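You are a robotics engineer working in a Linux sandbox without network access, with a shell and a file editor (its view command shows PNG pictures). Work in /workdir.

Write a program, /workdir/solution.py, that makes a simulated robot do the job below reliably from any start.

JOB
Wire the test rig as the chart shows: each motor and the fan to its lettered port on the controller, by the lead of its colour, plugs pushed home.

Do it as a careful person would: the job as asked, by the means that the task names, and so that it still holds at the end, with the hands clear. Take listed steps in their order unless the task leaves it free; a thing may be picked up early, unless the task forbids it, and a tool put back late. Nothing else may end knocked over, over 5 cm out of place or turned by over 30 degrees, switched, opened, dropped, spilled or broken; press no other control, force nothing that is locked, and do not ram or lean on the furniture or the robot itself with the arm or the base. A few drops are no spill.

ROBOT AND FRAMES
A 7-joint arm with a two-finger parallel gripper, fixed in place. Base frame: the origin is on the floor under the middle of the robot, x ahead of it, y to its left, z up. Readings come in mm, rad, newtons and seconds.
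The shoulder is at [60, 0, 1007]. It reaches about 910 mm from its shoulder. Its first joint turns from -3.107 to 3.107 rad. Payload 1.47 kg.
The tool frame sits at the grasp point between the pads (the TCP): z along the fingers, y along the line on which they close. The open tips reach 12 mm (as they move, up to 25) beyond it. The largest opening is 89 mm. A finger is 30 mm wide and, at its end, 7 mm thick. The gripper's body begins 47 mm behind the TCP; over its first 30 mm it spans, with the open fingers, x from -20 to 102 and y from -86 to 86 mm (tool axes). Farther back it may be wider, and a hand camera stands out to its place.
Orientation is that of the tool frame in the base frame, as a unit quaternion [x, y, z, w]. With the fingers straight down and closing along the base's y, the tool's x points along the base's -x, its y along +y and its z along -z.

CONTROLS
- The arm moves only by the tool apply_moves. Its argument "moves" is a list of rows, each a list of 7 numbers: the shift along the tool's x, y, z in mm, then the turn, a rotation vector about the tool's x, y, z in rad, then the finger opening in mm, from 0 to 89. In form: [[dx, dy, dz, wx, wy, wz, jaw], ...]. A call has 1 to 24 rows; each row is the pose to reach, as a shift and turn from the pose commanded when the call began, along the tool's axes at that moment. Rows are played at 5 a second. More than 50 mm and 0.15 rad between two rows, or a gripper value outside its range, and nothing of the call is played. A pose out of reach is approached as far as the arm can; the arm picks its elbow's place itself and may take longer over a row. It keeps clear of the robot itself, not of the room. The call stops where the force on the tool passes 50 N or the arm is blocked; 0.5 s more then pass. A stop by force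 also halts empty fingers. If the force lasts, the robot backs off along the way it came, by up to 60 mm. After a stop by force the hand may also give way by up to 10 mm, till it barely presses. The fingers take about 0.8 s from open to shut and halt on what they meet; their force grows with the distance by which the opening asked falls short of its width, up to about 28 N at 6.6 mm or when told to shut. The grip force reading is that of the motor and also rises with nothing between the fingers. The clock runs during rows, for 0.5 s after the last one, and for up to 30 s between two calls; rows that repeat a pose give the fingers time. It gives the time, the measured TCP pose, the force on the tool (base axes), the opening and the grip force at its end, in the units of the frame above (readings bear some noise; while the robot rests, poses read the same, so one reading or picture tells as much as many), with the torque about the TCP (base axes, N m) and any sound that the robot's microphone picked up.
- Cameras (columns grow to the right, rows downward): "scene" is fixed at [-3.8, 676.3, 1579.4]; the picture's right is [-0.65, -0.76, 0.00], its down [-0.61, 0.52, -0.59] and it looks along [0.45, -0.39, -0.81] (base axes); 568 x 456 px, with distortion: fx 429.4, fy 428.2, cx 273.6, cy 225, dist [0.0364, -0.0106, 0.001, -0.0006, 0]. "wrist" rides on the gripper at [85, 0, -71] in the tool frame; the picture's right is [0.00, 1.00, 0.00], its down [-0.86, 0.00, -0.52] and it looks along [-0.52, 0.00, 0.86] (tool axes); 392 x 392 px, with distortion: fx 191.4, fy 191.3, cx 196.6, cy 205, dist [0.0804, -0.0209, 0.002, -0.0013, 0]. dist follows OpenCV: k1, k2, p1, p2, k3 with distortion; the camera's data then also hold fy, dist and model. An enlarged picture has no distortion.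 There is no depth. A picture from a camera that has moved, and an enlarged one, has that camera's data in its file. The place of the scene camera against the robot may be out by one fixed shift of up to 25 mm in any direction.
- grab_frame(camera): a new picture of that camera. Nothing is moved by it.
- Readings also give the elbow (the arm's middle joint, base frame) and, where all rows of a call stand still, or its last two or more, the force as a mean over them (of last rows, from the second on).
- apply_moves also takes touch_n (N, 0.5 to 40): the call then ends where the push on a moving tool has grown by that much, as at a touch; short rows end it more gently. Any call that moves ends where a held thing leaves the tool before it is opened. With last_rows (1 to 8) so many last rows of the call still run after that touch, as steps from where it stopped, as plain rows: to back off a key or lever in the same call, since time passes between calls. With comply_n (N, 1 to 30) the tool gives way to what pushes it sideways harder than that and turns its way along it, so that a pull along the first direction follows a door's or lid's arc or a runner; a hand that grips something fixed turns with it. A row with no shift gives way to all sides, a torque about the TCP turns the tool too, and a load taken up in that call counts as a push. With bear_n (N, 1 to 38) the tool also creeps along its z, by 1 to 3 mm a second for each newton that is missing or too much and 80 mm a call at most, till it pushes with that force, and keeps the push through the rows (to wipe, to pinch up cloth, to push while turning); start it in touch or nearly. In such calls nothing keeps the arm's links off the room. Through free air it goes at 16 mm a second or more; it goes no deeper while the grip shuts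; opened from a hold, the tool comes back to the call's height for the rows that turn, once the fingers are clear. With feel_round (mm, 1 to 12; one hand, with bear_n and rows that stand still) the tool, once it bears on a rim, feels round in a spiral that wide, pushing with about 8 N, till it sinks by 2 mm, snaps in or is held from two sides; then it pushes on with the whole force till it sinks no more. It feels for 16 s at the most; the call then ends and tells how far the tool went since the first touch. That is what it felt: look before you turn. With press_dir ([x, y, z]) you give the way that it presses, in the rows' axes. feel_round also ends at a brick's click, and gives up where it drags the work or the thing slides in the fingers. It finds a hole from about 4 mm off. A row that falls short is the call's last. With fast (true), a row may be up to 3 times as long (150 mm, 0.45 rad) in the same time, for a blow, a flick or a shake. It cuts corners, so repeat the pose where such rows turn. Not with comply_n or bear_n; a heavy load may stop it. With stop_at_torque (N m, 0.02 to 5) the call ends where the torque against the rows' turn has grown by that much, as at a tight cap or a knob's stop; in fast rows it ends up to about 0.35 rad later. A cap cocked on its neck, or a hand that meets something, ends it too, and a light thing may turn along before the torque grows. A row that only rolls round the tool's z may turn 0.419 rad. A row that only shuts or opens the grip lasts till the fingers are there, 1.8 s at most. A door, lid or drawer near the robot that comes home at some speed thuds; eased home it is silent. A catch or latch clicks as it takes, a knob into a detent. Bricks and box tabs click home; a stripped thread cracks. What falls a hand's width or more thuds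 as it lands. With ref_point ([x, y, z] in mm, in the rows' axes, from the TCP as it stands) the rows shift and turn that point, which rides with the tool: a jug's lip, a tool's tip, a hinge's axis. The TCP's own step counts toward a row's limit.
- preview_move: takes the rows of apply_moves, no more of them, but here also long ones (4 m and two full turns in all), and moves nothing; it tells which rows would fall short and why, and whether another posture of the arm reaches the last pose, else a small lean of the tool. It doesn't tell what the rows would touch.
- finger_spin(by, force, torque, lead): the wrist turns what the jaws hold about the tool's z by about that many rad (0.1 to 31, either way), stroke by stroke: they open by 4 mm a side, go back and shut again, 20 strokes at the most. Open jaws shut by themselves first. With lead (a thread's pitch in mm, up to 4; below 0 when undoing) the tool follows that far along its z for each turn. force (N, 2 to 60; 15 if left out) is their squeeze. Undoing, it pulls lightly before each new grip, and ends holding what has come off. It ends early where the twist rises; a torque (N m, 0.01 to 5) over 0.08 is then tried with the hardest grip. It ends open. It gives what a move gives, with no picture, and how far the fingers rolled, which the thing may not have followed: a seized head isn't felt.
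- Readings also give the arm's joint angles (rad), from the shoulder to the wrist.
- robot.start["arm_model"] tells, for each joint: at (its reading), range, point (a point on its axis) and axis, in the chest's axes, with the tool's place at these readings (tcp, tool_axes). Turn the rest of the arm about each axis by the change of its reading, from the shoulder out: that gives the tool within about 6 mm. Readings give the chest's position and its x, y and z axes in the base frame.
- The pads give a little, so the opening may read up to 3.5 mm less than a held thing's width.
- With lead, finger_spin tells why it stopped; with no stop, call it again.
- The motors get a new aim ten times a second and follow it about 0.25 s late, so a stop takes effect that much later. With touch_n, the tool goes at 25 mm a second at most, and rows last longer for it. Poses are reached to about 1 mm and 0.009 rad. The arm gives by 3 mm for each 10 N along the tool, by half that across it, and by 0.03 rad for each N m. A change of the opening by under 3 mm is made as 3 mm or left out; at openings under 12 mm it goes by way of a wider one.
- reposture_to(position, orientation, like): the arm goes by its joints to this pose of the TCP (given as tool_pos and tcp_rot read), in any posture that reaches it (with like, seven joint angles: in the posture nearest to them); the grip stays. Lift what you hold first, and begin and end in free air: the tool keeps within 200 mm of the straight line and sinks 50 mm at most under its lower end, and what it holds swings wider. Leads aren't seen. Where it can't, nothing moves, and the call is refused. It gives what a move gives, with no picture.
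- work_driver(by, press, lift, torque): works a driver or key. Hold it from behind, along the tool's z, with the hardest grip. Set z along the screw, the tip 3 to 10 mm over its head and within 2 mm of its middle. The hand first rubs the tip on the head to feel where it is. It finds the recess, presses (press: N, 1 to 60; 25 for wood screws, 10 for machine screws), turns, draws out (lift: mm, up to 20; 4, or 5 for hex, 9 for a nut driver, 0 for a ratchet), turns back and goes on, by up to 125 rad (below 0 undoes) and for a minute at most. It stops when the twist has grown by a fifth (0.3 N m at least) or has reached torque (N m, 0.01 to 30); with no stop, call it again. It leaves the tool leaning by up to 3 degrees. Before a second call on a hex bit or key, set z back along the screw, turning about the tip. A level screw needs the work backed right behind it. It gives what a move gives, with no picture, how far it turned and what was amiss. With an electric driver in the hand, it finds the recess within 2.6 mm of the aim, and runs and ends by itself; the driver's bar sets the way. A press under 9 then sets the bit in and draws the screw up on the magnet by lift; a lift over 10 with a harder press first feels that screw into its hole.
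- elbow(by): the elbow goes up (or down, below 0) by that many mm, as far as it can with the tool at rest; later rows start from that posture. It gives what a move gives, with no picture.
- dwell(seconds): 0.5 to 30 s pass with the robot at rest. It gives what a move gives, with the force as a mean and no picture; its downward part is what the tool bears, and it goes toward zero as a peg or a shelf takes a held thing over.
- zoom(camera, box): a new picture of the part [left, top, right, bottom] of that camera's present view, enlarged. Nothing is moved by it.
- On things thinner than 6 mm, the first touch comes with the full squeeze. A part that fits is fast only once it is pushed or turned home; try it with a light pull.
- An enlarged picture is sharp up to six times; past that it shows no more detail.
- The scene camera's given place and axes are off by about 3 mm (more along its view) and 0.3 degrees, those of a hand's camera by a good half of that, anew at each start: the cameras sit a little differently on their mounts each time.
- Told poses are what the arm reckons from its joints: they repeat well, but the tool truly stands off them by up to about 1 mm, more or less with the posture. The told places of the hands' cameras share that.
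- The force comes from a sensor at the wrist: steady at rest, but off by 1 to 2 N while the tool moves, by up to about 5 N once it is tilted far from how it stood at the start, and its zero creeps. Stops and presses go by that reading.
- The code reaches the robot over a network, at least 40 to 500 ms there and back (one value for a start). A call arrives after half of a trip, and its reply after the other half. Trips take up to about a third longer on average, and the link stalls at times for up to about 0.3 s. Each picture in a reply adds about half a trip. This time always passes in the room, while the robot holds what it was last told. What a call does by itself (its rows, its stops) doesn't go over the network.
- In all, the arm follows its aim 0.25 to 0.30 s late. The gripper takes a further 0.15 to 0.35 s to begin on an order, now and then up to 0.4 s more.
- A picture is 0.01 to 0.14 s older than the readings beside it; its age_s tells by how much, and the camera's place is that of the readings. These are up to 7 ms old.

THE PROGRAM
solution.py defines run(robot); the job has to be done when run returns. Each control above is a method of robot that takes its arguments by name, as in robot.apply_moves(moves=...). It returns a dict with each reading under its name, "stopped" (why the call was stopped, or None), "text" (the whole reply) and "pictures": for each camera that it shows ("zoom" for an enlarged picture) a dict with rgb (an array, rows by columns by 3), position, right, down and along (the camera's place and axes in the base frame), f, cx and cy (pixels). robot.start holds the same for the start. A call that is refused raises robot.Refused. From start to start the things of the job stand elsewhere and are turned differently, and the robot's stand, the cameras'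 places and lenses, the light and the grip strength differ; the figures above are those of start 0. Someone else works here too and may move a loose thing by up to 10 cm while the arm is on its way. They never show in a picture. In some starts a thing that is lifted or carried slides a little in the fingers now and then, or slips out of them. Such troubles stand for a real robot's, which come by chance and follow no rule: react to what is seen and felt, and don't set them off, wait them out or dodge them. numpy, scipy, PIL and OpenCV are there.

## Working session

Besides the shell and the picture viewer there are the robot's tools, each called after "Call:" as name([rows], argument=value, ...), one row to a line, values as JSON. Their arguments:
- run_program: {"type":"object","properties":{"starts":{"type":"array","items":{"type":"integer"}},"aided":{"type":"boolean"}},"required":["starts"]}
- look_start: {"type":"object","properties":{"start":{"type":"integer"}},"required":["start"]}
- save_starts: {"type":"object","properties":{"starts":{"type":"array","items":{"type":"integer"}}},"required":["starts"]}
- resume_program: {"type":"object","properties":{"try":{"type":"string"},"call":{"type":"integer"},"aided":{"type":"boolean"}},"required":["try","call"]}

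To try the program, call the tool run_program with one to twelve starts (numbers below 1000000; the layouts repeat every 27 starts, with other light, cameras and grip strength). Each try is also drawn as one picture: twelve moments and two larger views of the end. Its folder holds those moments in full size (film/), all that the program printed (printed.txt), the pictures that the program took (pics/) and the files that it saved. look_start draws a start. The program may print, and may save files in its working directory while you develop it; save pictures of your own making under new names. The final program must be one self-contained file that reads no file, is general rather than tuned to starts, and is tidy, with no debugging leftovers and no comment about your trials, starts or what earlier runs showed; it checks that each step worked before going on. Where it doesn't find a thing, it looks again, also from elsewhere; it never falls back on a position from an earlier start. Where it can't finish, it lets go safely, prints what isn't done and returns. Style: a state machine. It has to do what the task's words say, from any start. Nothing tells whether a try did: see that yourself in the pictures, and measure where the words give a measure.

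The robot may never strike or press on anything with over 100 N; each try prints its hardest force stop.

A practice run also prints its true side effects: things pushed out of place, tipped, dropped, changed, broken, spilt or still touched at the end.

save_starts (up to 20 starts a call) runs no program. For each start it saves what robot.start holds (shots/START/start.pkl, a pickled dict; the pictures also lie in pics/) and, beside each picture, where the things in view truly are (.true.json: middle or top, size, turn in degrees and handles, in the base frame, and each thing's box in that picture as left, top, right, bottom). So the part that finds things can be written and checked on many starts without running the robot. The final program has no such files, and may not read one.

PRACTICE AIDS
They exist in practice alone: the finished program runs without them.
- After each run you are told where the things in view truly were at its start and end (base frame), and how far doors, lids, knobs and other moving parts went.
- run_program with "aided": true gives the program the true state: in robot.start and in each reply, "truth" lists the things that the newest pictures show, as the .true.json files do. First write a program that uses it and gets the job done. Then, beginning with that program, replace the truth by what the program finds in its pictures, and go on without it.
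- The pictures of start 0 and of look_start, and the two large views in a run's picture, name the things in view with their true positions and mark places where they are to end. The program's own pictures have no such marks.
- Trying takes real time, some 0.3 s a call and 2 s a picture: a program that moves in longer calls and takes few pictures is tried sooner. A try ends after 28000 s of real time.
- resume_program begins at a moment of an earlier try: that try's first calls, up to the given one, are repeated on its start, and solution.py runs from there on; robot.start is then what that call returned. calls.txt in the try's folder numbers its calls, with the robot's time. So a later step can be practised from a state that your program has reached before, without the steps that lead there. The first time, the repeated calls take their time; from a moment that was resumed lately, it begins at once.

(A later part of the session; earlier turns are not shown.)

```bash
cd /workdir; cat src/10_core.py src/20_rig.py
```

```text
"""Wire the test rig: each motor and the fan to its lettered port, by the lead of its colour.

Lengths are in mm, angles in rad, forces in N. A pose is a 4x4 matrix.
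Rig axes: x to the right as seen from the front, y into the rig, z up; the origin is on the
bench under the middle of the controller's front.
Plug axes: x toward the nose, y across the wide side, z up; the origin is the body's middle.
"""
import contextlib
import functools
import itertools
from dataclasses import dataclass, field

import cv2
import numpy as np
from scipy import linalg, ndimage, optimize
from scipy.spatial.transform import Rotation

# Log chroma (red/green, blue/green) of each colour against that of the bench.
CHROMA = {"red": (0.84, 0.21), "green": (-0.9, -0.22), "blue": (-0.55, 0.76),
          "yellow": (0.06, -0.88), "white": (-0.11, 0.25)}
LEAD_LENGTH = {"red": 513, "green": 358, "blue": 358, "yellow": 513, "white": 563}

BENCH_Z = 740.0
SOCKET_HEIGHT = 40.0
PORT_XS = (-80.0, -40.0, 0.0, 40.0, 80.0)
DEVICE_XS = (-275.0, -190.0, 190.0, 275.0, 365.0)
CONTROLLER = (-108, 108, 0, 70, 0, 73)
BENCH = (-560, 640, -200, 380)
UP = np.array([0.0, 0.0, 1.0])

TIP = 24.5
WIDE_OPEN = 89.0
SAFE_HEIGHT, SWING_HEIGHT = 130.0, 240.0
FRONT_LANE, BACK_LANE = -100.0, 135.0
WRIST_LENGTH, WRIST_OFFSET = 247.0, 76.0
MIN_STRETCH, MAX_STRETCH, MAX_TWIST = 152.0, 642.0, 2.9


class Setback(Exception):
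    """A step did not work; the hand has to be brought to safety before going on."""


# ---------------------------------------------------------------- geometry

def make_pose(rotation=np.eye(3), position=(0, 0, 0)):
    pose = np.eye(4)
    pose[:3, :3], pose[:3, 3] = rotation, position
    return pose


def turn(vector):
    return Rotation.from_rotvec(vector).as_matrix()


def rotvec(rotation):
    return Rotation.from_matrix(rotation).as_rotvec()


def inverse(pose):
    return make_pose(pose[:3, :3].T, -pose[:3, :3].T @ pose[:3, 3])


def apply(pose, points):
    return np.asarray(points, float) @ pose[:3, :3].T + pose[:3, 3]


def shifted(pose, shift):
    return make_pose(pose[:3, :3], pose[:3, 3] + shift)


def unit(vector):
    vector = np.asarray(vector, float)
    return vector / np.maximum(np.linalg.norm(vector, axis=-1, keepdims=True), 1e-9)


def wrap(angle):
    return (angle + np.pi) % (2 * np.pi) - np.pi


def bearing(vector):
    return float(np.arctan2(vector[1], vector[0]))


def level(angle):
    return np.array([np.cos(angle), np.sin(angle), 0.0])


def corners(box):
    return np.array(list(itertools.product(box[0:2], box[2:4], box[4:6])), float)


def box_distance(points, boxes):
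    """Signed distance of each point from the nearest of the boxes (x0, x1, y0, y1, z0, z1)."""
    boxes = np.asarray(boxes, float)
    points = np.asarray(points, float)[..., None, :]
    gap = np.maximum(boxes[:, 0::2] - points, points - boxes[:, 1::2])
    outside = np.linalg.norm(np.maximum(gap, 0), axis=-1)
    return (outside + np.minimum(gap.max(-1), 0)).min(-1)


def device_boxes(x, fan=False):
    """Base, socket housing and body of a motor or of the fan."""
    boxes = [(x - 29, x + 29, -1, 66, 0, 20), (x - 14, x + 14, 0, 12, 20, 52)]
    if fan:
        return boxes + [(x - 27, x + 27, 12, 48, 20, 80)]
    return boxes + [(x - 21, x + 21, 12, 54, 20, 62), (x - 8, x + 8, 25, 41, 62, 86)]


def rig_boxes():
    boxes = [CONTROLLER, (-130, 130, 24, 46, 0, 5)]
    for x in DEVICE_XS:
        boxes += device_boxes(x, fan=x == DEVICE_XS[-1])
    return boxes


# ---------------------------------------------------------------- pictures

class View:
    """A picture with the camera that took it."""

    def __init__(self, picture):
        self.rgb = np.asarray(picture["rgb"], np.float32)
        axes = np.column_stack([picture[key] for key in ("right", "down", "along")])
        self.pose = make_pose(Rotation.from_matrix(axes).as_matrix(), picture["position"])
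        self.focal = np.array([picture["f"], picture.get("fy", picture["f"])], float)
        self.centre = np.array([picture["cx"], picture["cy"]], float)
        dist = picture.get("dist")
        self.dist = np.zeros(5) if dist is None else np.asarray(dist, float)
        self.shape = self.rgb.shape[:2]
        self.hidden = np.zeros(self.shape, bool)

    @property
    def origin(self):
        return self.pose[:3, 3]

    def project(self, points):
        local = (np.asarray(points, float) - self.origin) @ self.pose[:3, :3]
        flat = local[..., :2] / np.maximum(local[..., 2:], 1.0)
        if self.dist.any():
            k1, k2, p1, p2, k3 = self.dist
            x, y = flat[..., 0], flat[..., 1]
            r2 = np.minimum(x * x + y * y, 2.5)
            gain = 1 + r2 * (k1 + r2 * (k2 + r2 * k3))
            flat = np.stack([x * gain + 2 * p1 * x * y + p2 * (r2 + 2 * x * x),
                             y * gain + p1 * (r2 + 2 * y * y) + 2 * p2 * x * y], -1)
        return flat * self.focal + self.centre

    def inside(self, pixels, margin=0):
        limit = np.array(self.shape[::-1]) - 1 - margin
        return np.all((pixels >= margin) & (pixels <= limit), -1)

    def outline(self, points):
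        """Mask of the convex hull of the points."""
        mask = np.zeros(self.shape, np.uint8)
        pixels = np.clip(self.project(points), -4000, 4000)
        cv2.fillConvexPoly(mask, cv2.convexHull(np.round(pixels * 16).astype(np.int32)), 1, shift=4)
        return mask.astype(bool)

    def outline_boxes(self, pose, boxes):
        return np.any([self.outline(apply(pose, corners(box))) for box in boxes], 0)

    def rectify(self, frame, xs, ys, shadow=False):
        """Colours on the xy plane of a frame (rows follow ys), and where they were in sight."""
        grid = np.stack([*np.meshgrid(xs, ys), np.zeros((len(ys), len(xs)))], -1)
        pixels = self.project(apply(frame, grid)).astype(np.float32)
        colours = cv2.remap(self.rgb, pixels, None, cv2.INTER_LINEAR, borderMode=cv2.BORDER_REPLICATE)
        hidden = cv2.remap((self.hidden | shadow).astype(np.uint8), pixels, None, cv2.INTER_NEAREST)
        return colours, self.inside(pixels) & (hidden == 0)


def log_colour(rgb):
    """Log chroma (red/green, blue/green) and log brightness."""
    logs = np.log(np.asarray(rgb, np.float32) + 8)
    red, green, blue = logs[..., 0], logs[..., 1], logs[..., 2]
    return np.stack([red - green, blue - green, (red + green + blue) / 3], -1)


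def bench_colour(rgb):
    """Log colour of the wooden bench: the middle of the brighter tan pixels."""
    logs = log_colour(rgb).reshape(-1, 3)
    tan = logs[(abs(logs[:, 0] - 0.17) < 0.15) & (abs(logs[:, 1] + 0.38) < 0.18)]
    if len(tan) < 50:
        return np.median(logs, 0)
    return np.median(tan[tan[:, 2] >= np.percentile(tan[:, 2], 40)], 0)


def ramp(value, low, high):
    return np.clip((value - low) / (high - low), 0, 1)


def tint(colour, name):
    """How far log colours, taken against the bench, look like the named one (0 to 1)."""
    if name == "black":
        return ramp(colour[..., 2], -0.55, -0.9) * ramp(np.linalg.norm(colour[..., :2], axis=-1), 0.6, 0.45)
    hue = np.array(CHROMA[name])
    share = colour[..., :2] @ hue / (hue @ hue)
    stray = abs(colour[..., :2] @ [hue[1], -hue[0]]) / (hue @ hue)
    if name == "white":
        return (ramp(share, 0.3, 0.6) * ramp(share, 2.0, 1.6) * ramp(stray, 0.75, 0.5)
                * ramp(colour[..., 2], -0.45, -0.2))
    lowest = 0.55 if name == "blue" else 0.3
    return ramp(share, lowest, lowest + 0.2) * ramp(stray / np.maximum(share, 0.3), 0.55, 0.35)


# ---------------------------------------------------------------- the rig

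@dataclass
class Socket:
    """A socket on the controller or on a device; place is the middle of its mouth."""
    place: np.ndarray
    square: bool
    on_controller: bool
    colour: str = ""
    filled: bool = False
    home: bool = False


def rig_pose(x, y, heading, z=BENCH_Z):
    """Pose of a rig whose sockets are entered along the heading."""
    return make_pose(turn(UP * (heading - np.pi / 2)), (x, y, z))


def face_frame(rig, point):
    """Axes at a point of the rig's front: x to the right, y up."""
    return make_pose(np.column_stack([rig[:3, 0], UP, -rig[:3, 1]]), point)


def find_rig(view):
    """Rough pose of the rig from one picture, and how well it fits (1 at best)."""
    colour = log_colour(cv2.GaussianBlur(view.rgb, (0, 0), 0.7)) - bench_colour(view.rgb)
    dark = ramp(colour[..., 2], -0.1, -0.3) * ramp(colour[..., 1], 0.02, 0.16) * ~view.hidden
    foreign = np.maximum(ramp(colour[..., 1], 0.08, 0.18), ramp(colour[..., 2], -0.55, -0.9)) * ~view.hidden
    devices = rig_boxes()[2:]

    def misfit(guess):
        pose = rig_pose(guess[0], guess[1], guess[2] / 200)
        box = view.outline_boxes(pose, [CONTROLLER])
        rest = view.outline_boxes(pose, devices) & ~box
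        rim = view.outline_boxes(pose, [(-320, 406, -14, 84, 0, 60), (-122, 122, -14, 84, 0, 76)])
        rim &= ~(box | rest)
        parts = (dark[box & ~view.hidden], foreign[rest & ~view.hidden], 1 - foreign[rim & ~view.hidden])
        if min(len(part) for part in parts) < 150:
            return 0.0
        return -np.prod([part.mean() for part in parts]) ** (1 / 3)

    step = 5.0
    xs, ys = np.arange(-500, 1100, step), np.arange(-1000, 1000, step)
    grid = np.stack([*np.meshgrid(xs, ys), np.full((len(ys), len(xs)), BENCH_Z + 62)], -1)
    pixels = view.project(grid).astype(np.float32)
    top_dark, top_foreign = (cv2.remap(layer.astype(np.float32), pixels, None, cv2.INTER_LINEAR)
                             for layer in (dark, foreign))
    offsets = np.stack([*np.meshgrid(*[np.arange(-80, 81) * step] * 2), np.zeros((161, 161))], -1)
    guesses = []
    for heading in np.radians(np.arange(-120, 121, 4)):
        x, y, _ = np.moveaxis(apply(inverse(rig_pose(0, 0, heading, 0)), offsets), -1, 0)
        row = abs(y - 35) < 25
        masks = (row & (abs(x) < 100), row & (abs(x[..., None] - DEVICE_XS).min(-1) < 20),
                 (abs(abs(y - 35) - 100) < 15) & (abs(x - 40) < 330))
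        box, rest, rim = (cv2.filter2D(layer, -1, (mask / mask.sum()).astype(np.float32))
                          for layer, mask in zip((top_dark, top_foreign, top_foreign), masks))
        ahead = grid[..., :2] @ level(heading)[:2]
        score = box * rest * (1 - rim) * ((ahead > 340) & (np.linalg.norm(grid[..., :2], axis=-1) < 850))
        best = np.unravel_index(np.argmax(score), score.shape)
        guesses.append((score[best], xs[best[1]], ys[best[0]], heading * 200))
    fits = []
    for _, *guess in sorted(guesses, reverse=True)[:4]:
        simplex = np.array(guess) + np.vstack([np.zeros(3), np.eye(3) * 15])
        fits.append(optimize.minimize(misfit, guess, method="Nelder-Mead", options={
            "initial_simplex": simplex, "xatol": 0.5, "fatol": 1e-3, "maxfev": 120}))
    fit = min(fits, key=lambda result: result.fun)
    return rig_pose(fit.x[0], fit.x[1], fit.x[2] / 200), -fit.fun


def match_socket(view, rig, socket, search):
    """Where a socket's mouth shows on the plane of the rig's front, and how well it matches."""
    step = 0.2
    half = np.array([4.6, 4.6] if socket.square else [7.5, 3.9])
    frame = face_frame(rig, socket.place)
    model_xs, model_ys = (np.arange(-count, count + 1) * step for count in ((half + 2.5) / step).astype(int))
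    xs, ys = (np.arange(-count, count + 1) * step for count in ((half + 2.5 + search) / step).astype(int))
    colours, seen = view.rectify(frame, xs, ys)
    shade = np.sqrt(colours.mean(-1))
    shade[~seen] = np.median(shade)
    beyond = np.maximum(abs(model_xs) - half[0], abs(model_ys[:, None]) - half[1])
    tones = (0.0, 1.0, 0.25) if socket.on_controller else (0.0, 0.6, 1.0)
    model = np.select([beyond < -0.85, beyond < 0], tones[:2], tones[2]).astype(np.float32)
    scales = np.linalg.norm(view.project(apply(frame, np.eye(3)[:2])) - view.project(socket.place), axis=1)
    blur = 0.7 / scales / step
    model = cv2.GaussianBlur(model, (0, 0), blur[0], sigmaY=blur[1], borderType=cv2.BORDER_REPLICATE)
    scores = cv2.matchTemplate(shade, model, cv2.TM_CCOEFF_NORMED)
    peak = np.array(np.unravel_index(np.argmax(scores), scores.shape))
    weights = np.maximum(scores - scores.max() + 0.05, 0)
    weights[np.linalg.norm(np.indices(scores.shape) - peak[:, None, None], axis=0) > 1.5 / step] = 0
    row, column = (ndimage.center_of_mass(weights) - (np.array(scores.shape) - 1) / 2) * step
    return apply(frame, [column, row, 0]), float(scores.max())


def read_sign(view, rig, socket):
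    """Shape of the lettering that names a socket, and the log colour that it is printed on."""
    span, heights = (18, (9, 30)) if socket.on_controller else (13.5, (-37, -23))
    colours, _ = view.rectify(face_frame(rig, socket.place),
                              np.arange(-span, span, 0.25), np.arange(*heights, 0.25))
    logs = log_colour(colours)
    ground = np.median(logs.reshape(-1, 3), 0)
    ink = cv2.GaussianBlur(abs(colours.mean(-1) - np.median(colours.mean(-1))), (0, 0), 1.0)
    ink = ramp(ink / np.percentile(ink, 96), 0.35, 0.65)
    middle = np.array(ndimage.center_of_mass(ink))
    spread = np.sqrt((ink * (np.indices(ink.shape) - middle[:, None, None]) ** 2).sum((1, 2)) / ink.sum())
    samples = np.array(np.meshgrid(*[np.linspace(-2.2, 2.2, 28)] * 2, indexing="ij"))
    shape = ndimage.map_coordinates(ink, middle[:, None, None] + samples * spread[:, None, None], order=1)
    shape = ndimage.gaussian_filter(shape, 1.0)
    return unit((shape - shape.mean()).ravel()), ground


def aligned(rig, sockets):
    """The rig's pose, set right by the places of its sockets."""
    xs, ys, _ = apply(inverse(rig), [socket.place for socket in sockets]).T
    slope, offset = np.polyfit(xs, ys, 1)
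    shifts = xs[[socket.on_controller for socket in sockets]] - PORT_XS
    if abs(ys - slope * xs - offset).max() > 5 or np.ptp(shifts) > 4:
        raise Setback("the sockets are not in a row")
    return rig @ make_pose(turn(UP * np.arctan(slope)), (shifts.mean(), offset + slope * shifts.mean(), 0))


def read_rig(rig, views):
    """The rig's true pose and its sockets, each with the colour of the lead that belongs in it."""
    sockets, sources = [], []
    for x in DEVICE_XS + PORT_XS:
        place = apply(rig, [x, 0, SOCKET_HEIGHT])
        view = min(views, key=lambda candidate: abs((candidate.origin - place) @ rig[:3, 0]))
        kinds = [Socket(place, square, x in PORT_XS) for square in (False, True)]
        (spot, score), socket = max(((match_socket(view, rig, kind, (12, 16)), kind) for kind in kinds),
                                    key=lambda pair: pair[0][1])
        if score < 0.55:
            raise Setback("a socket was not seen")
        ray = spot - view.origin
        socket.place = spot + ray * (BENCH_Z + SOCKET_HEIGHT - spot[2]) / ray[2]
        sockets.append(socket)
        sources.append(view)
    rig = aligned(rig, sockets)
    shapes, grounds = map(np.array, zip(*(read_sign(view, rig, socket) for view, socket in zip(sources, sockets))))
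    likeness = shapes[:5] @ shapes[5:].T
    ports = optimize.linear_sum_assignment(-likeness)[1]
    hues = grounds[:5, :2] - [bench_colour(view.rgb)[:2] for view in sources[:5]]
    colours = optimize.linear_sum_assignment(((hues[:, None] - list(CHROMA.values())) ** 2).sum(-1))[1]
    for device, (port, colour) in enumerate(zip(ports, colours)):
        if likeness[device, port] < 0.4 or sockets[device].square != sockets[5 + port].square:
            raise Setback("the lettering was not read")
        sockets[device].colour = sockets[5 + port].colour = list(CHROMA)[colour]
    return rig, sockets
```

```bash
cd /workdir; cat src/30_plug.py src/35_map.py
```

```text
# ---------------------------------------------------------------- fitting outlines

@dataclass
class Part:
    """A convex piece of a thing: the hull of the vertices, grown by the radius."""
    vertices: np.ndarray
    radius: float = 0.0
    colour: str = ""

    @property
    def box(self):
        return np.column_stack([self.vertices.min(0) - self.radius, self.vertices.max(0) + self.radius]).ravel()

    def contour(self, eye):
        """Points along the outline as seen from the eye, the outward direction at each, and its weight."""
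        middle = self.vertices.mean(0)
        sight = unit(middle - eye)
        rays = self.vertices - eye
        flat = rays @ linalg.null_space(sight[None]) / (rays @ sight)[:, None]
        ring = self.vertices[cv2.convexHull(flat.astype(np.float32) * 1000, returnPoints=False).ravel()]
        samples = []
        for start, end in zip(ring, np.roll(ring, 1, axis=0)):
            normal = np.cross(end - start, unit(start - eye))
            count = int(np.linalg.norm(normal) / 0.8)
            normal = unit(normal) * np.sign(normal @ (start - middle))
            if count > 2:
                points = np.linspace(start, end, count + 1)[1:-1] + normal * self.radius
                samples += [[*point, *normal, count ** -0.5] for point in points]
        return np.reshape(samples, (-1, 7))


def plug_parts(colour, square):
    tip, wide, high = (22, 3.15, 3.15) if square else (21, 6, 2.5)
    shoulder = corners((tip - 1, tip - 1, -wide, wide, -high, high))
    return [Part(corners((-10.8, 10.8, -7.8, 7.8, -4.8, 4.8)), 1.2, colour),
            Part(corners((12, tip - 1, -wide, wide, -high, high))),
            Part(np.vstack([shoulder, corners((tip, tip, 1 - wide, wide - 1, 1 - high, high - 1))]))]


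def finger_parts(opening):
    parts = []
    for side, (inner, outer, length, tip) in itertools.product((-1, 1), ((0, 2, 15, 23), (2, 7, 16, 24))):
        span = side * (opening / 2 + np.array([inner, outer]))
        rounded = [corners((-length + cut, length - cut, *span, -14, tip - 1 + cut)) for cut in (0, 1)]
        parts.append(Part(np.vstack(rounded), 0, "black"))
    return parts


class Outline:
    """Fits the outline of a thing to a picture.

    Screens are boxes in the thing's axes that hide what is behind them; masked pixels are left out."""

    step = 0.1

    def __init__(self, view, parts, screens=(), mask=False):
        self.view, self.parts, self.screens = view, parts, list(screens)
        self.mask = np.zeros(view.shape, np.uint8) | mask
        smooth, bench = cv2.GaussianBlur(view.rgb, (0, 0), 0.8), bench_colour(view.rgb)
        self.colour = log_colour(smooth) - bench
        self.shades = np.sqrt((smooth + 4) / np.exp(bench[2]))
        self.covers = {part.colour: tint(self.colour, part.colour).astype(np.float32) for part in parts if part.colour}

    def profiles(self, pose, reach, blur):
        """For points on the outline: how a change of pose moves each along its normal, its weight,
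        the contrast along that normal, and how far the part's colour ends there."""
        eye = apply(inverse(pose), self.view.origin)
        places = np.arange(-round(reach / self.step), round(reach / self.step) + 1) * self.step
        found = []
        for part in self.parts:
            samples = part.contour(eye)
            sight = samples[:, None, :3] + unit(eye - samples[:, :3])[:, None] * np.geomspace(0.3, 30, 14)[:, None]
            others = self.screens + [other.box for other in self.parts if other is not part]
            samples = samples[box_distance(sight, others).min(1, initial=1) > 0]
            points, normals = samples[:, :3], samples[:, 3:6]
            if not len(points):
                continue
            pixels = self.view.project(apply(pose, points[:, None] + places[:, None] * normals[:, None]))
            pixels = pixels.astype(np.float32)
            shades = cv2.remap(self.shades, pixels, None, cv2.INTER_LINEAR)
            slope = ndimage.gaussian_filter1d(shades, blur / self.step, axis=1, order=1, mode="nearest")
            contrast = np.linalg.norm(slope, axis=-1) * max(blur, 0.25) / self.step * 2.5
            ending = np.full(contrast.shape, 0.5)
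            if part.colour:
                covered = cv2.remap(self.covers[part.colour], pixels, None, cv2.INTER_LINEAR)
                ending = ndimage.correlate1d(covered, np.repeat([1, 0, -1], (6, 7, 6)) / 6, mode="nearest")
            masked = cv2.remap(self.mask, pixels, None, cv2.INTER_NEAREST) > 0
            weights = samples[:, 6] * np.where(masked[:, len(places) // 2], 0.1, 1)
            contrast *= self.view.inside(pixels, 4 + 3 * blur) & ~masked
            found.append((np.hstack([normals, np.cross(points, normals)]), weights, contrast, ending))
        return places, *map(np.concatenate, zip(*found))

    def search(self, pose, reach, turns):
        """The best of the pose's turned variants, shifted across the line of sight by up to reach."""
        results = []
        for vector in turns:
            variant = pose @ make_pose(turn(vector))
            places, slopes, weights, contrast, ending = self.profiles(variant, 1.5 * reach + 1, 0.3)
            strength = np.tanh(contrast / 0.12) * (1 + ending) - 0.7 * np.tanh(ndimage.uniform_filter1d(contrast, 25) / 0.12)
            across = linalg.null_space(apply(inverse(variant), self.view.origin)[None]).T
            shifts = np.array(list(itertools.product(np.arange(-reach, reach + 0.1, 0.25), repeat=2))) @ across
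            columns = np.round((shifts @ slopes[:, :3].T - places[0]) / self.step).astype(int)
            scores = strength[np.arange(len(weights)), columns] @ weights / weights.sum()
            scores -= 0.03 * np.linalg.norm(shifts, axis=1) / reach + 0.1 * np.linalg.norm(vector)
            results.append((scores.max(), variant @ make_pose(position=shifts[np.argmax(scores)])))
        return max(results, key=lambda result: result[0])[1]

    def refine(self, pose, spread):
        """The pose drawn onto the nearest edges, and the share of the outline that has one.

        spread tells how far it may be off along and about its own axes."""
        stiffness = np.diag(1 / np.square(spread))
        start, change = pose, np.zeros(6)
        for reach in (0.9, 0.7, 0.5, 0.4, 0.35):
            places, slopes, weights, contrast, ending = self.profiles(pose, reach + 1, 0.1)
            best = np.argmax(contrast * (1.2 + ending) * np.exp(-0.5 * (places / reach) ** 2), axis=1)
            peak = contrast[np.arange(len(best)), best]
            bump = np.maximum(contrast - 0.6 * peak[:, None], 0) * (abs(places - places[best, None]) < 0.45) + 1e-9
            offsets, sure = bump @ places / bump.sum(1), ramp(peak, 0.03, 0.12)
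            update = np.zeros(6)
            for tolerance in np.geomspace(reach, reach / 3, 4):
                trust = weights * sure / (1 + ((offsets - slopes @ update) / tolerance) ** 2) / 0.2 ** 2
                update = np.linalg.solve(slopes.T * trust @ slopes + stiffness,
                                         slopes.T * trust @ offsets - stiffness @ change)
            change += update
            pose = start @ make_pose(turn(change[3:]), change[:3])
        return pose, np.average(sure * (abs(offsets - slopes @ update) < 0.25), weights=weights)

    def shows_colour(self, pose):
        """Whether much of the first part is nearer to its own colour than to that of any other lead."""
        chroma = self.colour[self.view.outline(apply(pose, self.parts[0].vertices)) & (self.mask == 0)][:, :2]
        nearest = np.linalg.norm(chroma[:, None] - 0.8 * np.array(list(CHROMA.values())), axis=-1).argmin(1)
        return np.sum(nearest == list(CHROMA).index(self.parts[0].colour)) > 0.35 * len(chroma)

    def fit_plug(self, pose, reach, swings, spread):
        """Pose of a plug near the given one, and how well it matches.

        swings are the turns to try, in order, as (axis, degrees either way)."""
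        for axis, swing in swings:
            angles = np.radians(np.arange(-swing, swing + 1, 3 if axis else 6))
            pose = self.search(pose, reach, np.outer(angles, np.eye(3)[axis]))
            reach = min(reach, 3)
        pose, match = self.refine(pose, spread)
        return pose, match * self.shows_colour(pose)


# ---------------------------------------------------------------- the plan of the bench

def disc(radius):
    return cv2.getStructuringElement(cv2.MORPH_ELLIPSE, (2 * radius + 1,) * 2)


def patch(*boxes):
    """Points spread over flat boxes (x0, x1, y0, y1)."""
    return np.array([point for x0, x1, y0, y1 in boxes for point in itertools.product(
        np.linspace(x0, x1, int((x1 - x0) / 3.5) + 1), np.linspace(y0, y1, int((y1 - y0) / 3.5) + 1))])


class Plan:
    """The bench from above in rig axes, one cell to the mm, pieced together from pictures."""

    xs = np.arange(BENCH[0], BENCH[1] + 40.0)
    ys = np.arange(BENCH[2] - 60, BENCH[3] + 0.0)

    def __init__(self, rig, sockets):
        self.rig, self.sockets = rig, sockets
        self.colour = np.zeros((len(self.ys), len(self.xs), 3), np.float32)
        self.known = np.zeros(self.colour.shape[:2], bool)
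        self.fresh = self.known.copy()
        self.bulk = self.heights = None

    def cells(self, box):
        return (slice(*np.searchsorted(self.ys, box[2:4])), slice(*np.searchsorted(self.xs, box[0:2])))

    def sample(self, layer, points):
        column = np.clip(np.round(points[..., 0] - self.xs[0]).astype(int), 0, len(self.xs) - 1)
        row = np.clip(np.round(points[..., 1] - self.ys[0]).astype(int), 0, len(self.ys) - 1)
        return layer[row, column]

    def fixtures(self):
        """Boxes of the rig and of the plugs that sit in it."""
        seats = [apply(inverse(self.rig), socket.place)[0] for socket in self.sockets if socket.filled]
        return rig_boxes() + [(x - 9, x + 9, -33, 0, 34, 46) for x in seats]

    def paint(self, view, box):
        """Take the part of the bench within the box from this picture."""
        rows, columns = self.cells(box)
        frame = shifted(self.rig, 5 * UP)
        colours, seen = view.rectify(frame, self.xs[columns], self.ys[rows])
        shadow = view.outline_boxes(self.rig, np.add(self.fixtures(), (-3, 3, -1.5, 3, 0, 2)))
        free = view.rectify(frame, self.xs[columns], self.ys[rows], shadow)[1]
        colours = (log_colour(colours) - bench_colour(view.rgb)) * free[..., None]
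        self.colour[rows, columns][seen] = colours[seen]
        self.known[rows, columns] |= seen
        self.fresh[rows, columns] |= seen
        self.bulk = self.find_bulk()
        self.heights = self.find_heights()

    def find_bulk(self):
        """Mask of the large things that stand on the bench, such as the chart."""
        foreign = (np.linalg.norm(self.colour[..., :2], axis=-1) > 0.15) | (self.colour[..., 2] < -0.8)
        foreign[self.ys < BENCH[2] + 5] = False
        solid = cv2.morphologyEx((foreign | ~self.known).astype(np.uint8), cv2.MORPH_CLOSE, disc(1))
        core = cv2.morphologyEx(solid, cv2.MORPH_OPEN, disc(18))
        return (cv2.dilate(core, disc(5)) > 0) & (solid > 0) & (self.ys[:, None] > BENCH[2])

    def find_heights(self):
        """Height of all that the hand has to keep clear of; large things are taken to be steep."""
        padded = np.pad(self.bulk, 1, mode="edge")
        heights = np.minimum(ndimage.distance_transform_edt(padded, sampling=(2, 8))[1:-1, 1:-1], 280)
        heights[self.ys < 150] = np.minimum(heights[self.ys < 150], 50)
        heights[:, self.xs > BENCH[1]] = 1000
        for box in self.fixtures():
            heights[self.cells(box)] = np.maximum(heights[self.cells(box)], box[5])
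        return heights.astype(np.float32)

    def layer(self, name):
        """How far each cell shows the colour. The fringe of a blue thing would pass for white."""
        cover = tint(self.colour, name).astype(np.float32) * ~self.bulk
        if name == "white":
            cover *= 1 - cv2.dilate(tint(self.colour, "blue").astype(np.float32), disc(2))
        cover[self.ys < BENCH[2] - (2 if name in ("white", "black") else 25)] = 0
        return cover

    def clutter(self, name):
        """How far each cell is taken up by a lead of another colour."""
        return np.max([self.layer(other) for other in CHROMA if other != name], 0)

    def room(self, name):
        """Distance of each cell from the leads of other colours."""
        return ndimage.distance_transform_edt(cv2.blur(self.clutter(name), (5, 5)) < 0.4)

    def plugs(self, name):
        """Poses of the loose plugs of a colour in the fresh part of the plan, the likeliest first."""
        own, black, white = self.layer(name), tint(self.colour, "black"), tint(self.colour, "white")
        core = (cv2.blur(own, (11, 11)) > 0.72) & self.fresh & (self.ys[:, None] > BENCH[2] - 10)
        rows, columns = np.nonzero(core[::2, ::2])
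        spots = np.column_stack([self.xs[2 * columns], self.ys[2 * rows]])
        headings = np.radians(np.arange(0, 360, 6))
        spins = np.array([turn(UP * heading)[:2, :2] for heading in headings])

        def mean(layer, *boxes):
            offsets = np.einsum("hij,pj->hpi", spins, patch(*boxes))
            return self.sample(layer, spots[:, None, None] + offsets).mean(-1)

        body = mean(own, (-10.5, 10.5, -5.5, 5.5)) * (0.75 + 0.25 * mean(own, (-10.5, 10.5, -8, -8), (-10.5, 10.5, 8, 8)))
        around = mean(own, (-12, 12, -15, -15), (-12, 12, 15, 15), (-16, -16, -10, 10), (16, 16, 8, 12), (16, 16, -12, -8))
        tail, nose = mean(black, (-18.5, -15, -1.75, 1.75)), mean(white, (15, 18.5, -1.75, 1.75))
        scores = body * (1 - around) * (0.25 + 0.5 * tail + 0.25 * nose)
        found = []
        while scores.size and scores.max() > 0.5 and len(found) < 4:
            spot, heading = np.unravel_index(np.argmax(scores), scores.shape)
            found.append(self.rig @ make_pose(turn(UP * headings[heading]), (*spots[spot], 6)))
            scores[np.linalg.norm(spots - spots[spot], axis=1) < 16] = 0
        return found
```

```bash
cd /workdir; cat src/40_arm.py src/50_grasp.py
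```

```text
# ---------------------------------------------------------------- the arm

def tool_rotation(heading, pitch=0.0, roll=0.0):
    """Fingers down with the camera toward the heading, then tipped forward and rolled."""
    ahead = level(heading)
    upright = np.column_stack([ahead, np.cross(-UP, ahead), -UP])
    return turn(ahead * roll) @ upright @ turn([0, pitch, 0])


def leaning_rotation(heading, lean):
    """Fingers down with the camera toward the heading, then tipped along a level vector."""
    return turn(np.cross(-UP, lean)) @ tool_rotation(heading)


def heading_and_lean(rotation):
    axis = np.cross(-UP, rotation[:, 2])
    angle = np.arctan2(np.linalg.norm(axis), -rotation[2, 2])
    swing = unit(axis) * angle
    return bearing(turn(-swing) @ rotation[:, 0]), np.cross(swing, -UP)


def finger_boxes(opening):
    """The fingers and their links in tool axes."""
    half = opening / 2
    tip = TIP - 12.5 * ramp(opening, 30, 89) ** 2
    boxes = []
    for inner, outer, length, top, bottom in ((0, 7, 16, -14, 0), (5, 14, 8, -20, -7.5), (0, 18, 14, -46, -38)):
        for side in (-1, 1):
            span = sorted((side * (half + inner), side * (half + outer)))
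            boxes.append((-length, length, *span, top, tip + bottom))
    return boxes


class Arm:
    """The robot's controls, with the commanded tool pose kept in step."""

    def __init__(self, robot):
        self.robot = robot
        self.shoulder = np.add(robot.start["chest position"], robot.start["arm_model"]["point"][1])
        self.note(robot.start)
        self.pose = self.measured
        self.jaw = WIDE_OPEN
        self.lens = View(robot.start["pictures"]["wrist"])
        self.mounts = [inverse(self.measured) @ self.lens.pose]
        self.lens_error = np.zeros(3)

    def note(self, reply):
        self.reply = reply
        self.measured = make_pose(Rotation.from_quat(reply["tcp_rot"]).as_matrix(), reply["tool_pos"])
        self.force = np.array(reply["ft_force"], float)
        self.width = reply["gripper_width"]
        return reply

    @property
    def mount(self):
        """Pose of the wrist camera in tool axes, as a mean over all readings."""
        mean = np.mean(self.mounts, 0)
        return make_pose(Rotation.from_matrix(mean[:3, :3]).as_matrix(), mean[:3, 3] - self.lens_error)

    def azimuth(self, point):
        return bearing(point - self.shoulder)

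    def strain(self, pose):
        """Shoulder-to-wrist distance at a tool pose, and the turn of the last joint."""
        along = pose[:3, 2]
        back = self.shoulder - (pose[:3, 3] - WRIST_LENGTH * along)
        across = back - (back @ along) * along
        stretch = np.hypot(back @ along, np.linalg.norm(across) - WRIST_OFFSET)
        return stretch, np.arctan2(across @ pose[:3, 1], -across @ pose[:3, 0])

    def excess(self, pose, spare=0.0):
        """How far a pose is out of reach."""
        stretch, twist = self.strain(pose)
        return max(0, MIN_STRETCH + spare - stretch, stretch - MAX_STRETCH + spare, 200 * (abs(twist) - MAX_TWIST))

    def reaches(self, pose, spare=0.0):
        return self.excess(pose, spare) == 0

    def stance(self, position, heading):
        """The most upright pose that reaches the position, or else the one that comes nearest."""
        outward = level(self.azimuth(position))
        poses = (make_pose(leaning_rotation(heading, outward * np.radians(lean)), position)
                 for lean in sorted(range(-30, 73, 3), key=abs))
        return min(poses, key=lambda pose: self.excess(pose, 15))

    def path(self, waypoints, step, split=1):
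        """Poses through the waypoints, split to a row; the hand never turns through the last joint's stop."""
        poses = [self.pose]
        for end in waypoints:
            states = []
            for pose in (poses[-1], end):
                heading, lean = heading_and_lean(pose[:3, :3])
                azimuth = self.azimuth(pose[:3, 3])
                states.append(np.r_[pose[:3, 3], lean, azimuth + wrap(heading - azimuth)])
            change = states[1] - states[0]
            if np.linalg.norm(rotvec(poses[-1][:3, :3].T @ end[:3, :3])) < 0.3:
                change[6] = wrap(change[6])
            rows = max(np.linalg.norm(change[:3]) / step, (np.linalg.norm(change[3:6]) + abs(change[6])) / 0.12)
            for state in np.linspace(states[0], states[0] + change, int(np.ceil(rows * split - 1e-6)) + 1)[1:]:
                poses.append(make_pose(leaning_rotation(state[6], state[3:6]), state[:3]))
        return poses

    def play(self, poses, touch=None):
        """Play the poses as the rows of one call; tells whether the touch came."""
        steps = [inverse(self.pose) @ pose for pose in poses]
        rows = [[*map(float, step[:3, 3]), *map(float, rotvec(step[:3, :3])), float(self.jaw)] for step in steps]
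        reply = self.note(self.robot.apply_moves(moves=rows, **({} if touch is None else {"touch_n": touch})))
        if not reply["stopped"] and "out of reach" not in reply["text"]:
            self.pose = poses[-1]
            return False
        self.pose = self.measured
        if touch is None or "as much as was asked" not in reply["text"]:
            raise Setback(reply["stopped"] or "a pose was out of reach")
        return True

    def move(self, *waypoints, step=45.0, jaw=None, touch=None):
        """Go through the waypoints. With touch, tells whether something was met on the way."""
        if jaw is not None:
            self.jaw = jaw
        poses = self.path(waypoints, step)[1:] or [self.pose]
        return any(self.play(poses[first:first + 24], touch) for first in range(0, len(poses), 24))

    def glide(self, *waypoints):
        """Go through the waypoints so smoothly that a hanging lead does not swing."""
        poses = self.path(waypoints, 45.0, 50)
        times = np.arange(1, 25) / 24
        shares = times - np.sin(2 * np.pi * times) / (2 * np.pi)
        legs = int(np.ceil(len(poses) / 600))
        for leg in range(legs):
            self.play([poses[round((leg + share) / legs * (len(poses) - 1))] for share in shares])

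    def shift(self, vector, **options):
        return self.move(shifted(self.pose, vector), **options)

    def raised(self, pose, height):
        """The pose lifted to a height over the bench, leaning more where it has to."""
        lifted = shifted(pose, UP * max(0, BENCH_Z + height - pose[2, 3]))
        return lifted if self.reaches(lifted) else self.stance(lifted[:3, 3], heading_and_lean(pose[:3, :3])[0])

    def travel(self, pose, **options):
        """Go to the pose by way of a safe height."""
        height = max(SAFE_HEIGHT, self.pose[2, 3] - BENCH_Z, pose[2, 3] - BENCH_Z)
        self.move(self.raised(self.pose, SAFE_HEIGHT), self.raised(pose, min(height, 250)), pose, **options)

    def rise(self, height):
        """Go up to a height over the bench, or as far as the arm will go."""
        if self.pose[2, 3] < BENCH_Z + height - 5:
            with contextlib.suppress(Setback):
                self.move(self.raised(self.pose, height))

    def swing(self, pose):
        """Take the empty hand to a high pose by the joints, which brings them back from near their stops."""
        self.rise(SWING_HEIGHT)
        like = [self.azimuth(pose[:3, 3]), 0.0, 0.0, 1.8, 0.0, 1.3, float(self.strain(pose)[1])]
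        try:
            self.note(self.robot.reposture_to(
                position=pose[:3, 3].tolist(), like=like,
                orientation=Rotation.from_matrix(pose[:3, :3]).as_quat().tolist()))
        except self.robot.Refused:
            self.travel(pose)
        self.pose = self.measured
        if self.reply["stopped"]:
            raise Setback(self.reply["stopped"])

    def feel_in(self, direction):
        """Press along the direction, feeling round for a hole."""
        self.note(self.robot.apply_moves(moves=[[0.0] * 6 + [self.jaw]] * 4, bear_n=24, feel_round=4,
                                         press_dir=(direction @ self.pose[:3, :3]).tolist()))
        self.pose = self.measured

    def picture(self, reply, name):
        view = View(reply["pictures"][name])
        self.mounts.append(inverse(self.measured) @ view.pose)
        view.pose = shifted(view.pose, -self.measured[:3, :3] @ self.lens_error)
        self.pose = view.pose @ inverse(self.mount)
        padded = [np.add(box, (-3, 3, -2, 3, 0, 3)) for box in finger_boxes(self.width)]
        view.hidden = view.outline_boxes(self.pose, padded + [(-30, 36, -70, 70, -80, -38)])
        return view

    def glance(self):
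        """The wrist camera's whole picture."""
        return self.picture(self.robot.grab_frame(camera="wrist"), "wrist")

    def look(self, points):
        """An enlarged wrist picture that shows all the points."""
        self.lens.pose = self.pose @ self.mount
        size = np.array(self.lens.shape[::-1])
        pixels = self.lens.project(points)
        span = int(np.clip(np.ptp(pixels, axis=0).max() / 2, size.min() / 12 + 1, size.min() / 2))
        middle = (pixels.min(0) + pixels.max(0)) / 2
        column, row = np.clip(middle, span, size - span).astype(int).tolist()
        box = [column - span, row - span, column + span, row + span]
        return self.picture(self.robot.zoom(camera="wrist", box=box), "zoom")

    def viewpoint(self, points, eye):
        """The easiest tool pose that shows the points, past the fingers, from near the eye."""
        mount = self.mount
        azimuth = self.azimuth(eye)
        now = wrap(heading_and_lean(self.pose[:3, :3])[0] - self.azimuth(self.pose[:3, 3]))
        stances = np.radians(list(itertools.product(range(-150, 151, 15), range(-16, 41, 4), range(-12, 13, 12))))
        effort = abs(stances - (now, 0, 0)) @ (0.1, 0.3, 1.0) + abs(stances[:, 0]) * 0.05
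        rotations = [tool_rotation(azimuth + turned, pitch, roll) for turned, pitch, roll in stances[np.argsort(effort)]]
        for pull, rise in ((0, 0), (0, 40), (40, 0), (-40, 0), (40, 40), (80, 0), (-40, 60), (80, 60), (130, 0),
                           (130, 60), (-80, 100), (190, 0), (190, 60), (260, 30)):
            origin = eye - pull * level(azimuth) + rise * UP
            for rotation in rotations:
                right, down, along = ((points - origin) @ rotation @ mount[:3, :3]).T
                pose = make_pose(rotation, origin - rotation @ mount[:3, 3])
                if (np.all((down > -1.02 * along) & (down < 0.12 * along) & (abs(right) < 0.98 * along))
                        and pose[2, 3] > BENCH_Z + SAFE_HEIGHT and self.reaches(pose, 20)):
                    return pose
        raise Setback("no place to look from")


# ---------------------------------------------------------------- choosing grasps

@dataclass
class Grasp:
    """A tool pose to close the fingers at. A firm grasp is good enough to push a plug home."""
    pose: np.ndarray
    opening: float
    firm: bool
    cost: float

    def above(self, height):
        """The pose on the way in: along the fingers for the last 20 mm, straight down before that."""
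        return shifted(self.pose, -min(height, 20) * self.pose[:3, 2] + max(height - 20, 0) * UP)


@functools.lru_cache(maxsize=None)
def hand_points(opening):
    """Points over the underside and flanks of the hand and its camera, in tool axes."""
    half = opening / 2
    outlines = (
        (16, ((half, TIP), (half + 7, TIP), (half + 7, -14))),
        (8, ((half + 14, 17), (half + 14, -14), (half + 19, -21))),
        (7, ((half + 19, -21), (half + 31, -31), (half + 44, -35), (half + 53, -42), (50, -70))),
        (26, ((0, -46), (51, -46))), (32, ((51, -46), (51, -100))), (38, ((51, -100), (45, -260))))
    points = []
    for length, outline in outlines:
        for start, end in zip(outline, outline[1:]):
            for y, z in np.linspace(start, end, int(np.hypot(*np.subtract(end, start)) / 5) + 2):
                points += [(x, side * y, z) for x in np.linspace(-length, length, 5) for side in (-1, 1)]
    for x, z in ((-56, -80), (-38, -80), (50, -106), (76, -76), (96, -63), (104, -75), (111, -88)):
        points += [(x, y, z) for y in (-22, -11, 0, 11, 22)]
    return np.array(points)


def clearance(plan, pose, points, margin=3):
    """Least height of the points over the obstacles within the margin of them."""
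    local = apply(inverse(plan.rig) @ pose, points)
    nearby = local[:, None] + np.array([(1, 0, 0), (-1, 0, 0), (0, 1, 0), (0, -1, 0)]) * margin
    heights = plan.sample(plan.heights, nearby).max(1)
    return np.min(local[:, 2] - heights, where=heights > 0, initial=100)


def pinch_pose(centre, heading, pitch, roll, opening, front, floor):
    """Tool pose around a thing, its pads ending front mm ahead of the centre and just over the floor."""
    rotation = tool_rotation(heading, pitch, roll)
    tips = corners((-16, 16, -opening / 2 - 7, opening / 2 + 7, TIP, TIP)) @ rotation.T
    ahead = level(heading)
    conditions = np.array([rotation[:, 1], ahead, UP])
    values = (0, front - (tips @ ahead).max(), floor + 0.5 - centre[2] - tips[:, 2].min())
    return make_pose(rotation, centre + np.linalg.solve(conditions, values))


def on_side(plug):
    return abs(plug[2, 1]) > abs(plug[2, 2])


def plug_grasp(arm, plan, plug, clutter):
    """The best grasp on a plug that lies at this pose, or None. clutter is the layer of the other leads."""
    centre, heading, slope = plug[:3, 3], bearing(plug[:3, 0]), np.arcsin(plug[2, 0])
    floor = max(BENCH_Z, centre[2] - (10.5 if on_side(plug) else 7.5))
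    top = np.pad(patch((-12, 12, -7, 7)), ((0, 0), (0, 1)))
    covered = plan.sample(clutter, apply(inverse(plan.rig) @ plug, top)).mean()
    choices = []
    for opening, backward, pitch, roll, lift in itertools.product(
            (28.0, 24.0), (False, True), (2, 7, 12, 20, 28, 36, -5, -14, -22),
            (0, 5, -5, 10, -10, 14, -14, 18, -18), (0, 4)):
        firm = not (backward or lift or on_side(plug)) and 0 < pitch < 13 and abs(roll) < 11
        cost = 0.1 * abs(pitch - 2) + 0.3 * abs(roll) + 6 * (not firm) + (opening < 28) + lift / 2 + 40 * covered
        if not (lift and abs(roll) > 5):
            choices.append((cost, firm, opening, backward, np.radians(pitch), np.radians(roll), lift))
    best = None
    for cost, firm, opening, backward, pitch, roll, lift in sorted(choices):
        if best and best.cost <= cost:
            break
        tilt = pitch + (-slope if backward else slope)
        front = 32 * np.cos(tilt) - 7 if pitch > 0.25 else 7.5
        pose = pinch_pose(centre, heading + np.pi * backward, tilt, roll, opening, front, floor + lift)
        grasp = Grasp(pose, opening, firm, cost)
        if not (arm.reaches(pose) and arm.reaches(grasp.above(90))):
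            continue
        if min(clearance(plan, stage, hand_points(opening)) for stage in (pose, grasp.above(20))) < 3:
            continue
        tips = patch((-16, 16, 9.5, opening / 2 + 7), (-16, 16, -opening / 2 - 7, -9.5))
        tips = apply(inverse(plan.rig) @ pose, np.column_stack([tips, np.full(len(tips), TIP)]))
        grasp.cost += 80 * np.mean(plan.sample(clutter, tips) * (tips[:, 2] < 4))
        best = grasp if best is None or grasp.cost < best.cost else best
    return best


def hanging(rotation, length):
    """For a plug held at this rotation: the way to the tip of the plug that hangs from it, and where that one faces."""
    tail = -rotation[:, 0]
    bend = np.arccos(-tail[2])
    facing = turn(unit(np.cross(tail, -UP)) * bend) @ rotation[:, 2]
    share = bend / (np.pi / 2)
    return 55 * share ** 1.3 * level(bearing(tail)) - (length + 21 - 38 * share ** 2) * UP, facing
```

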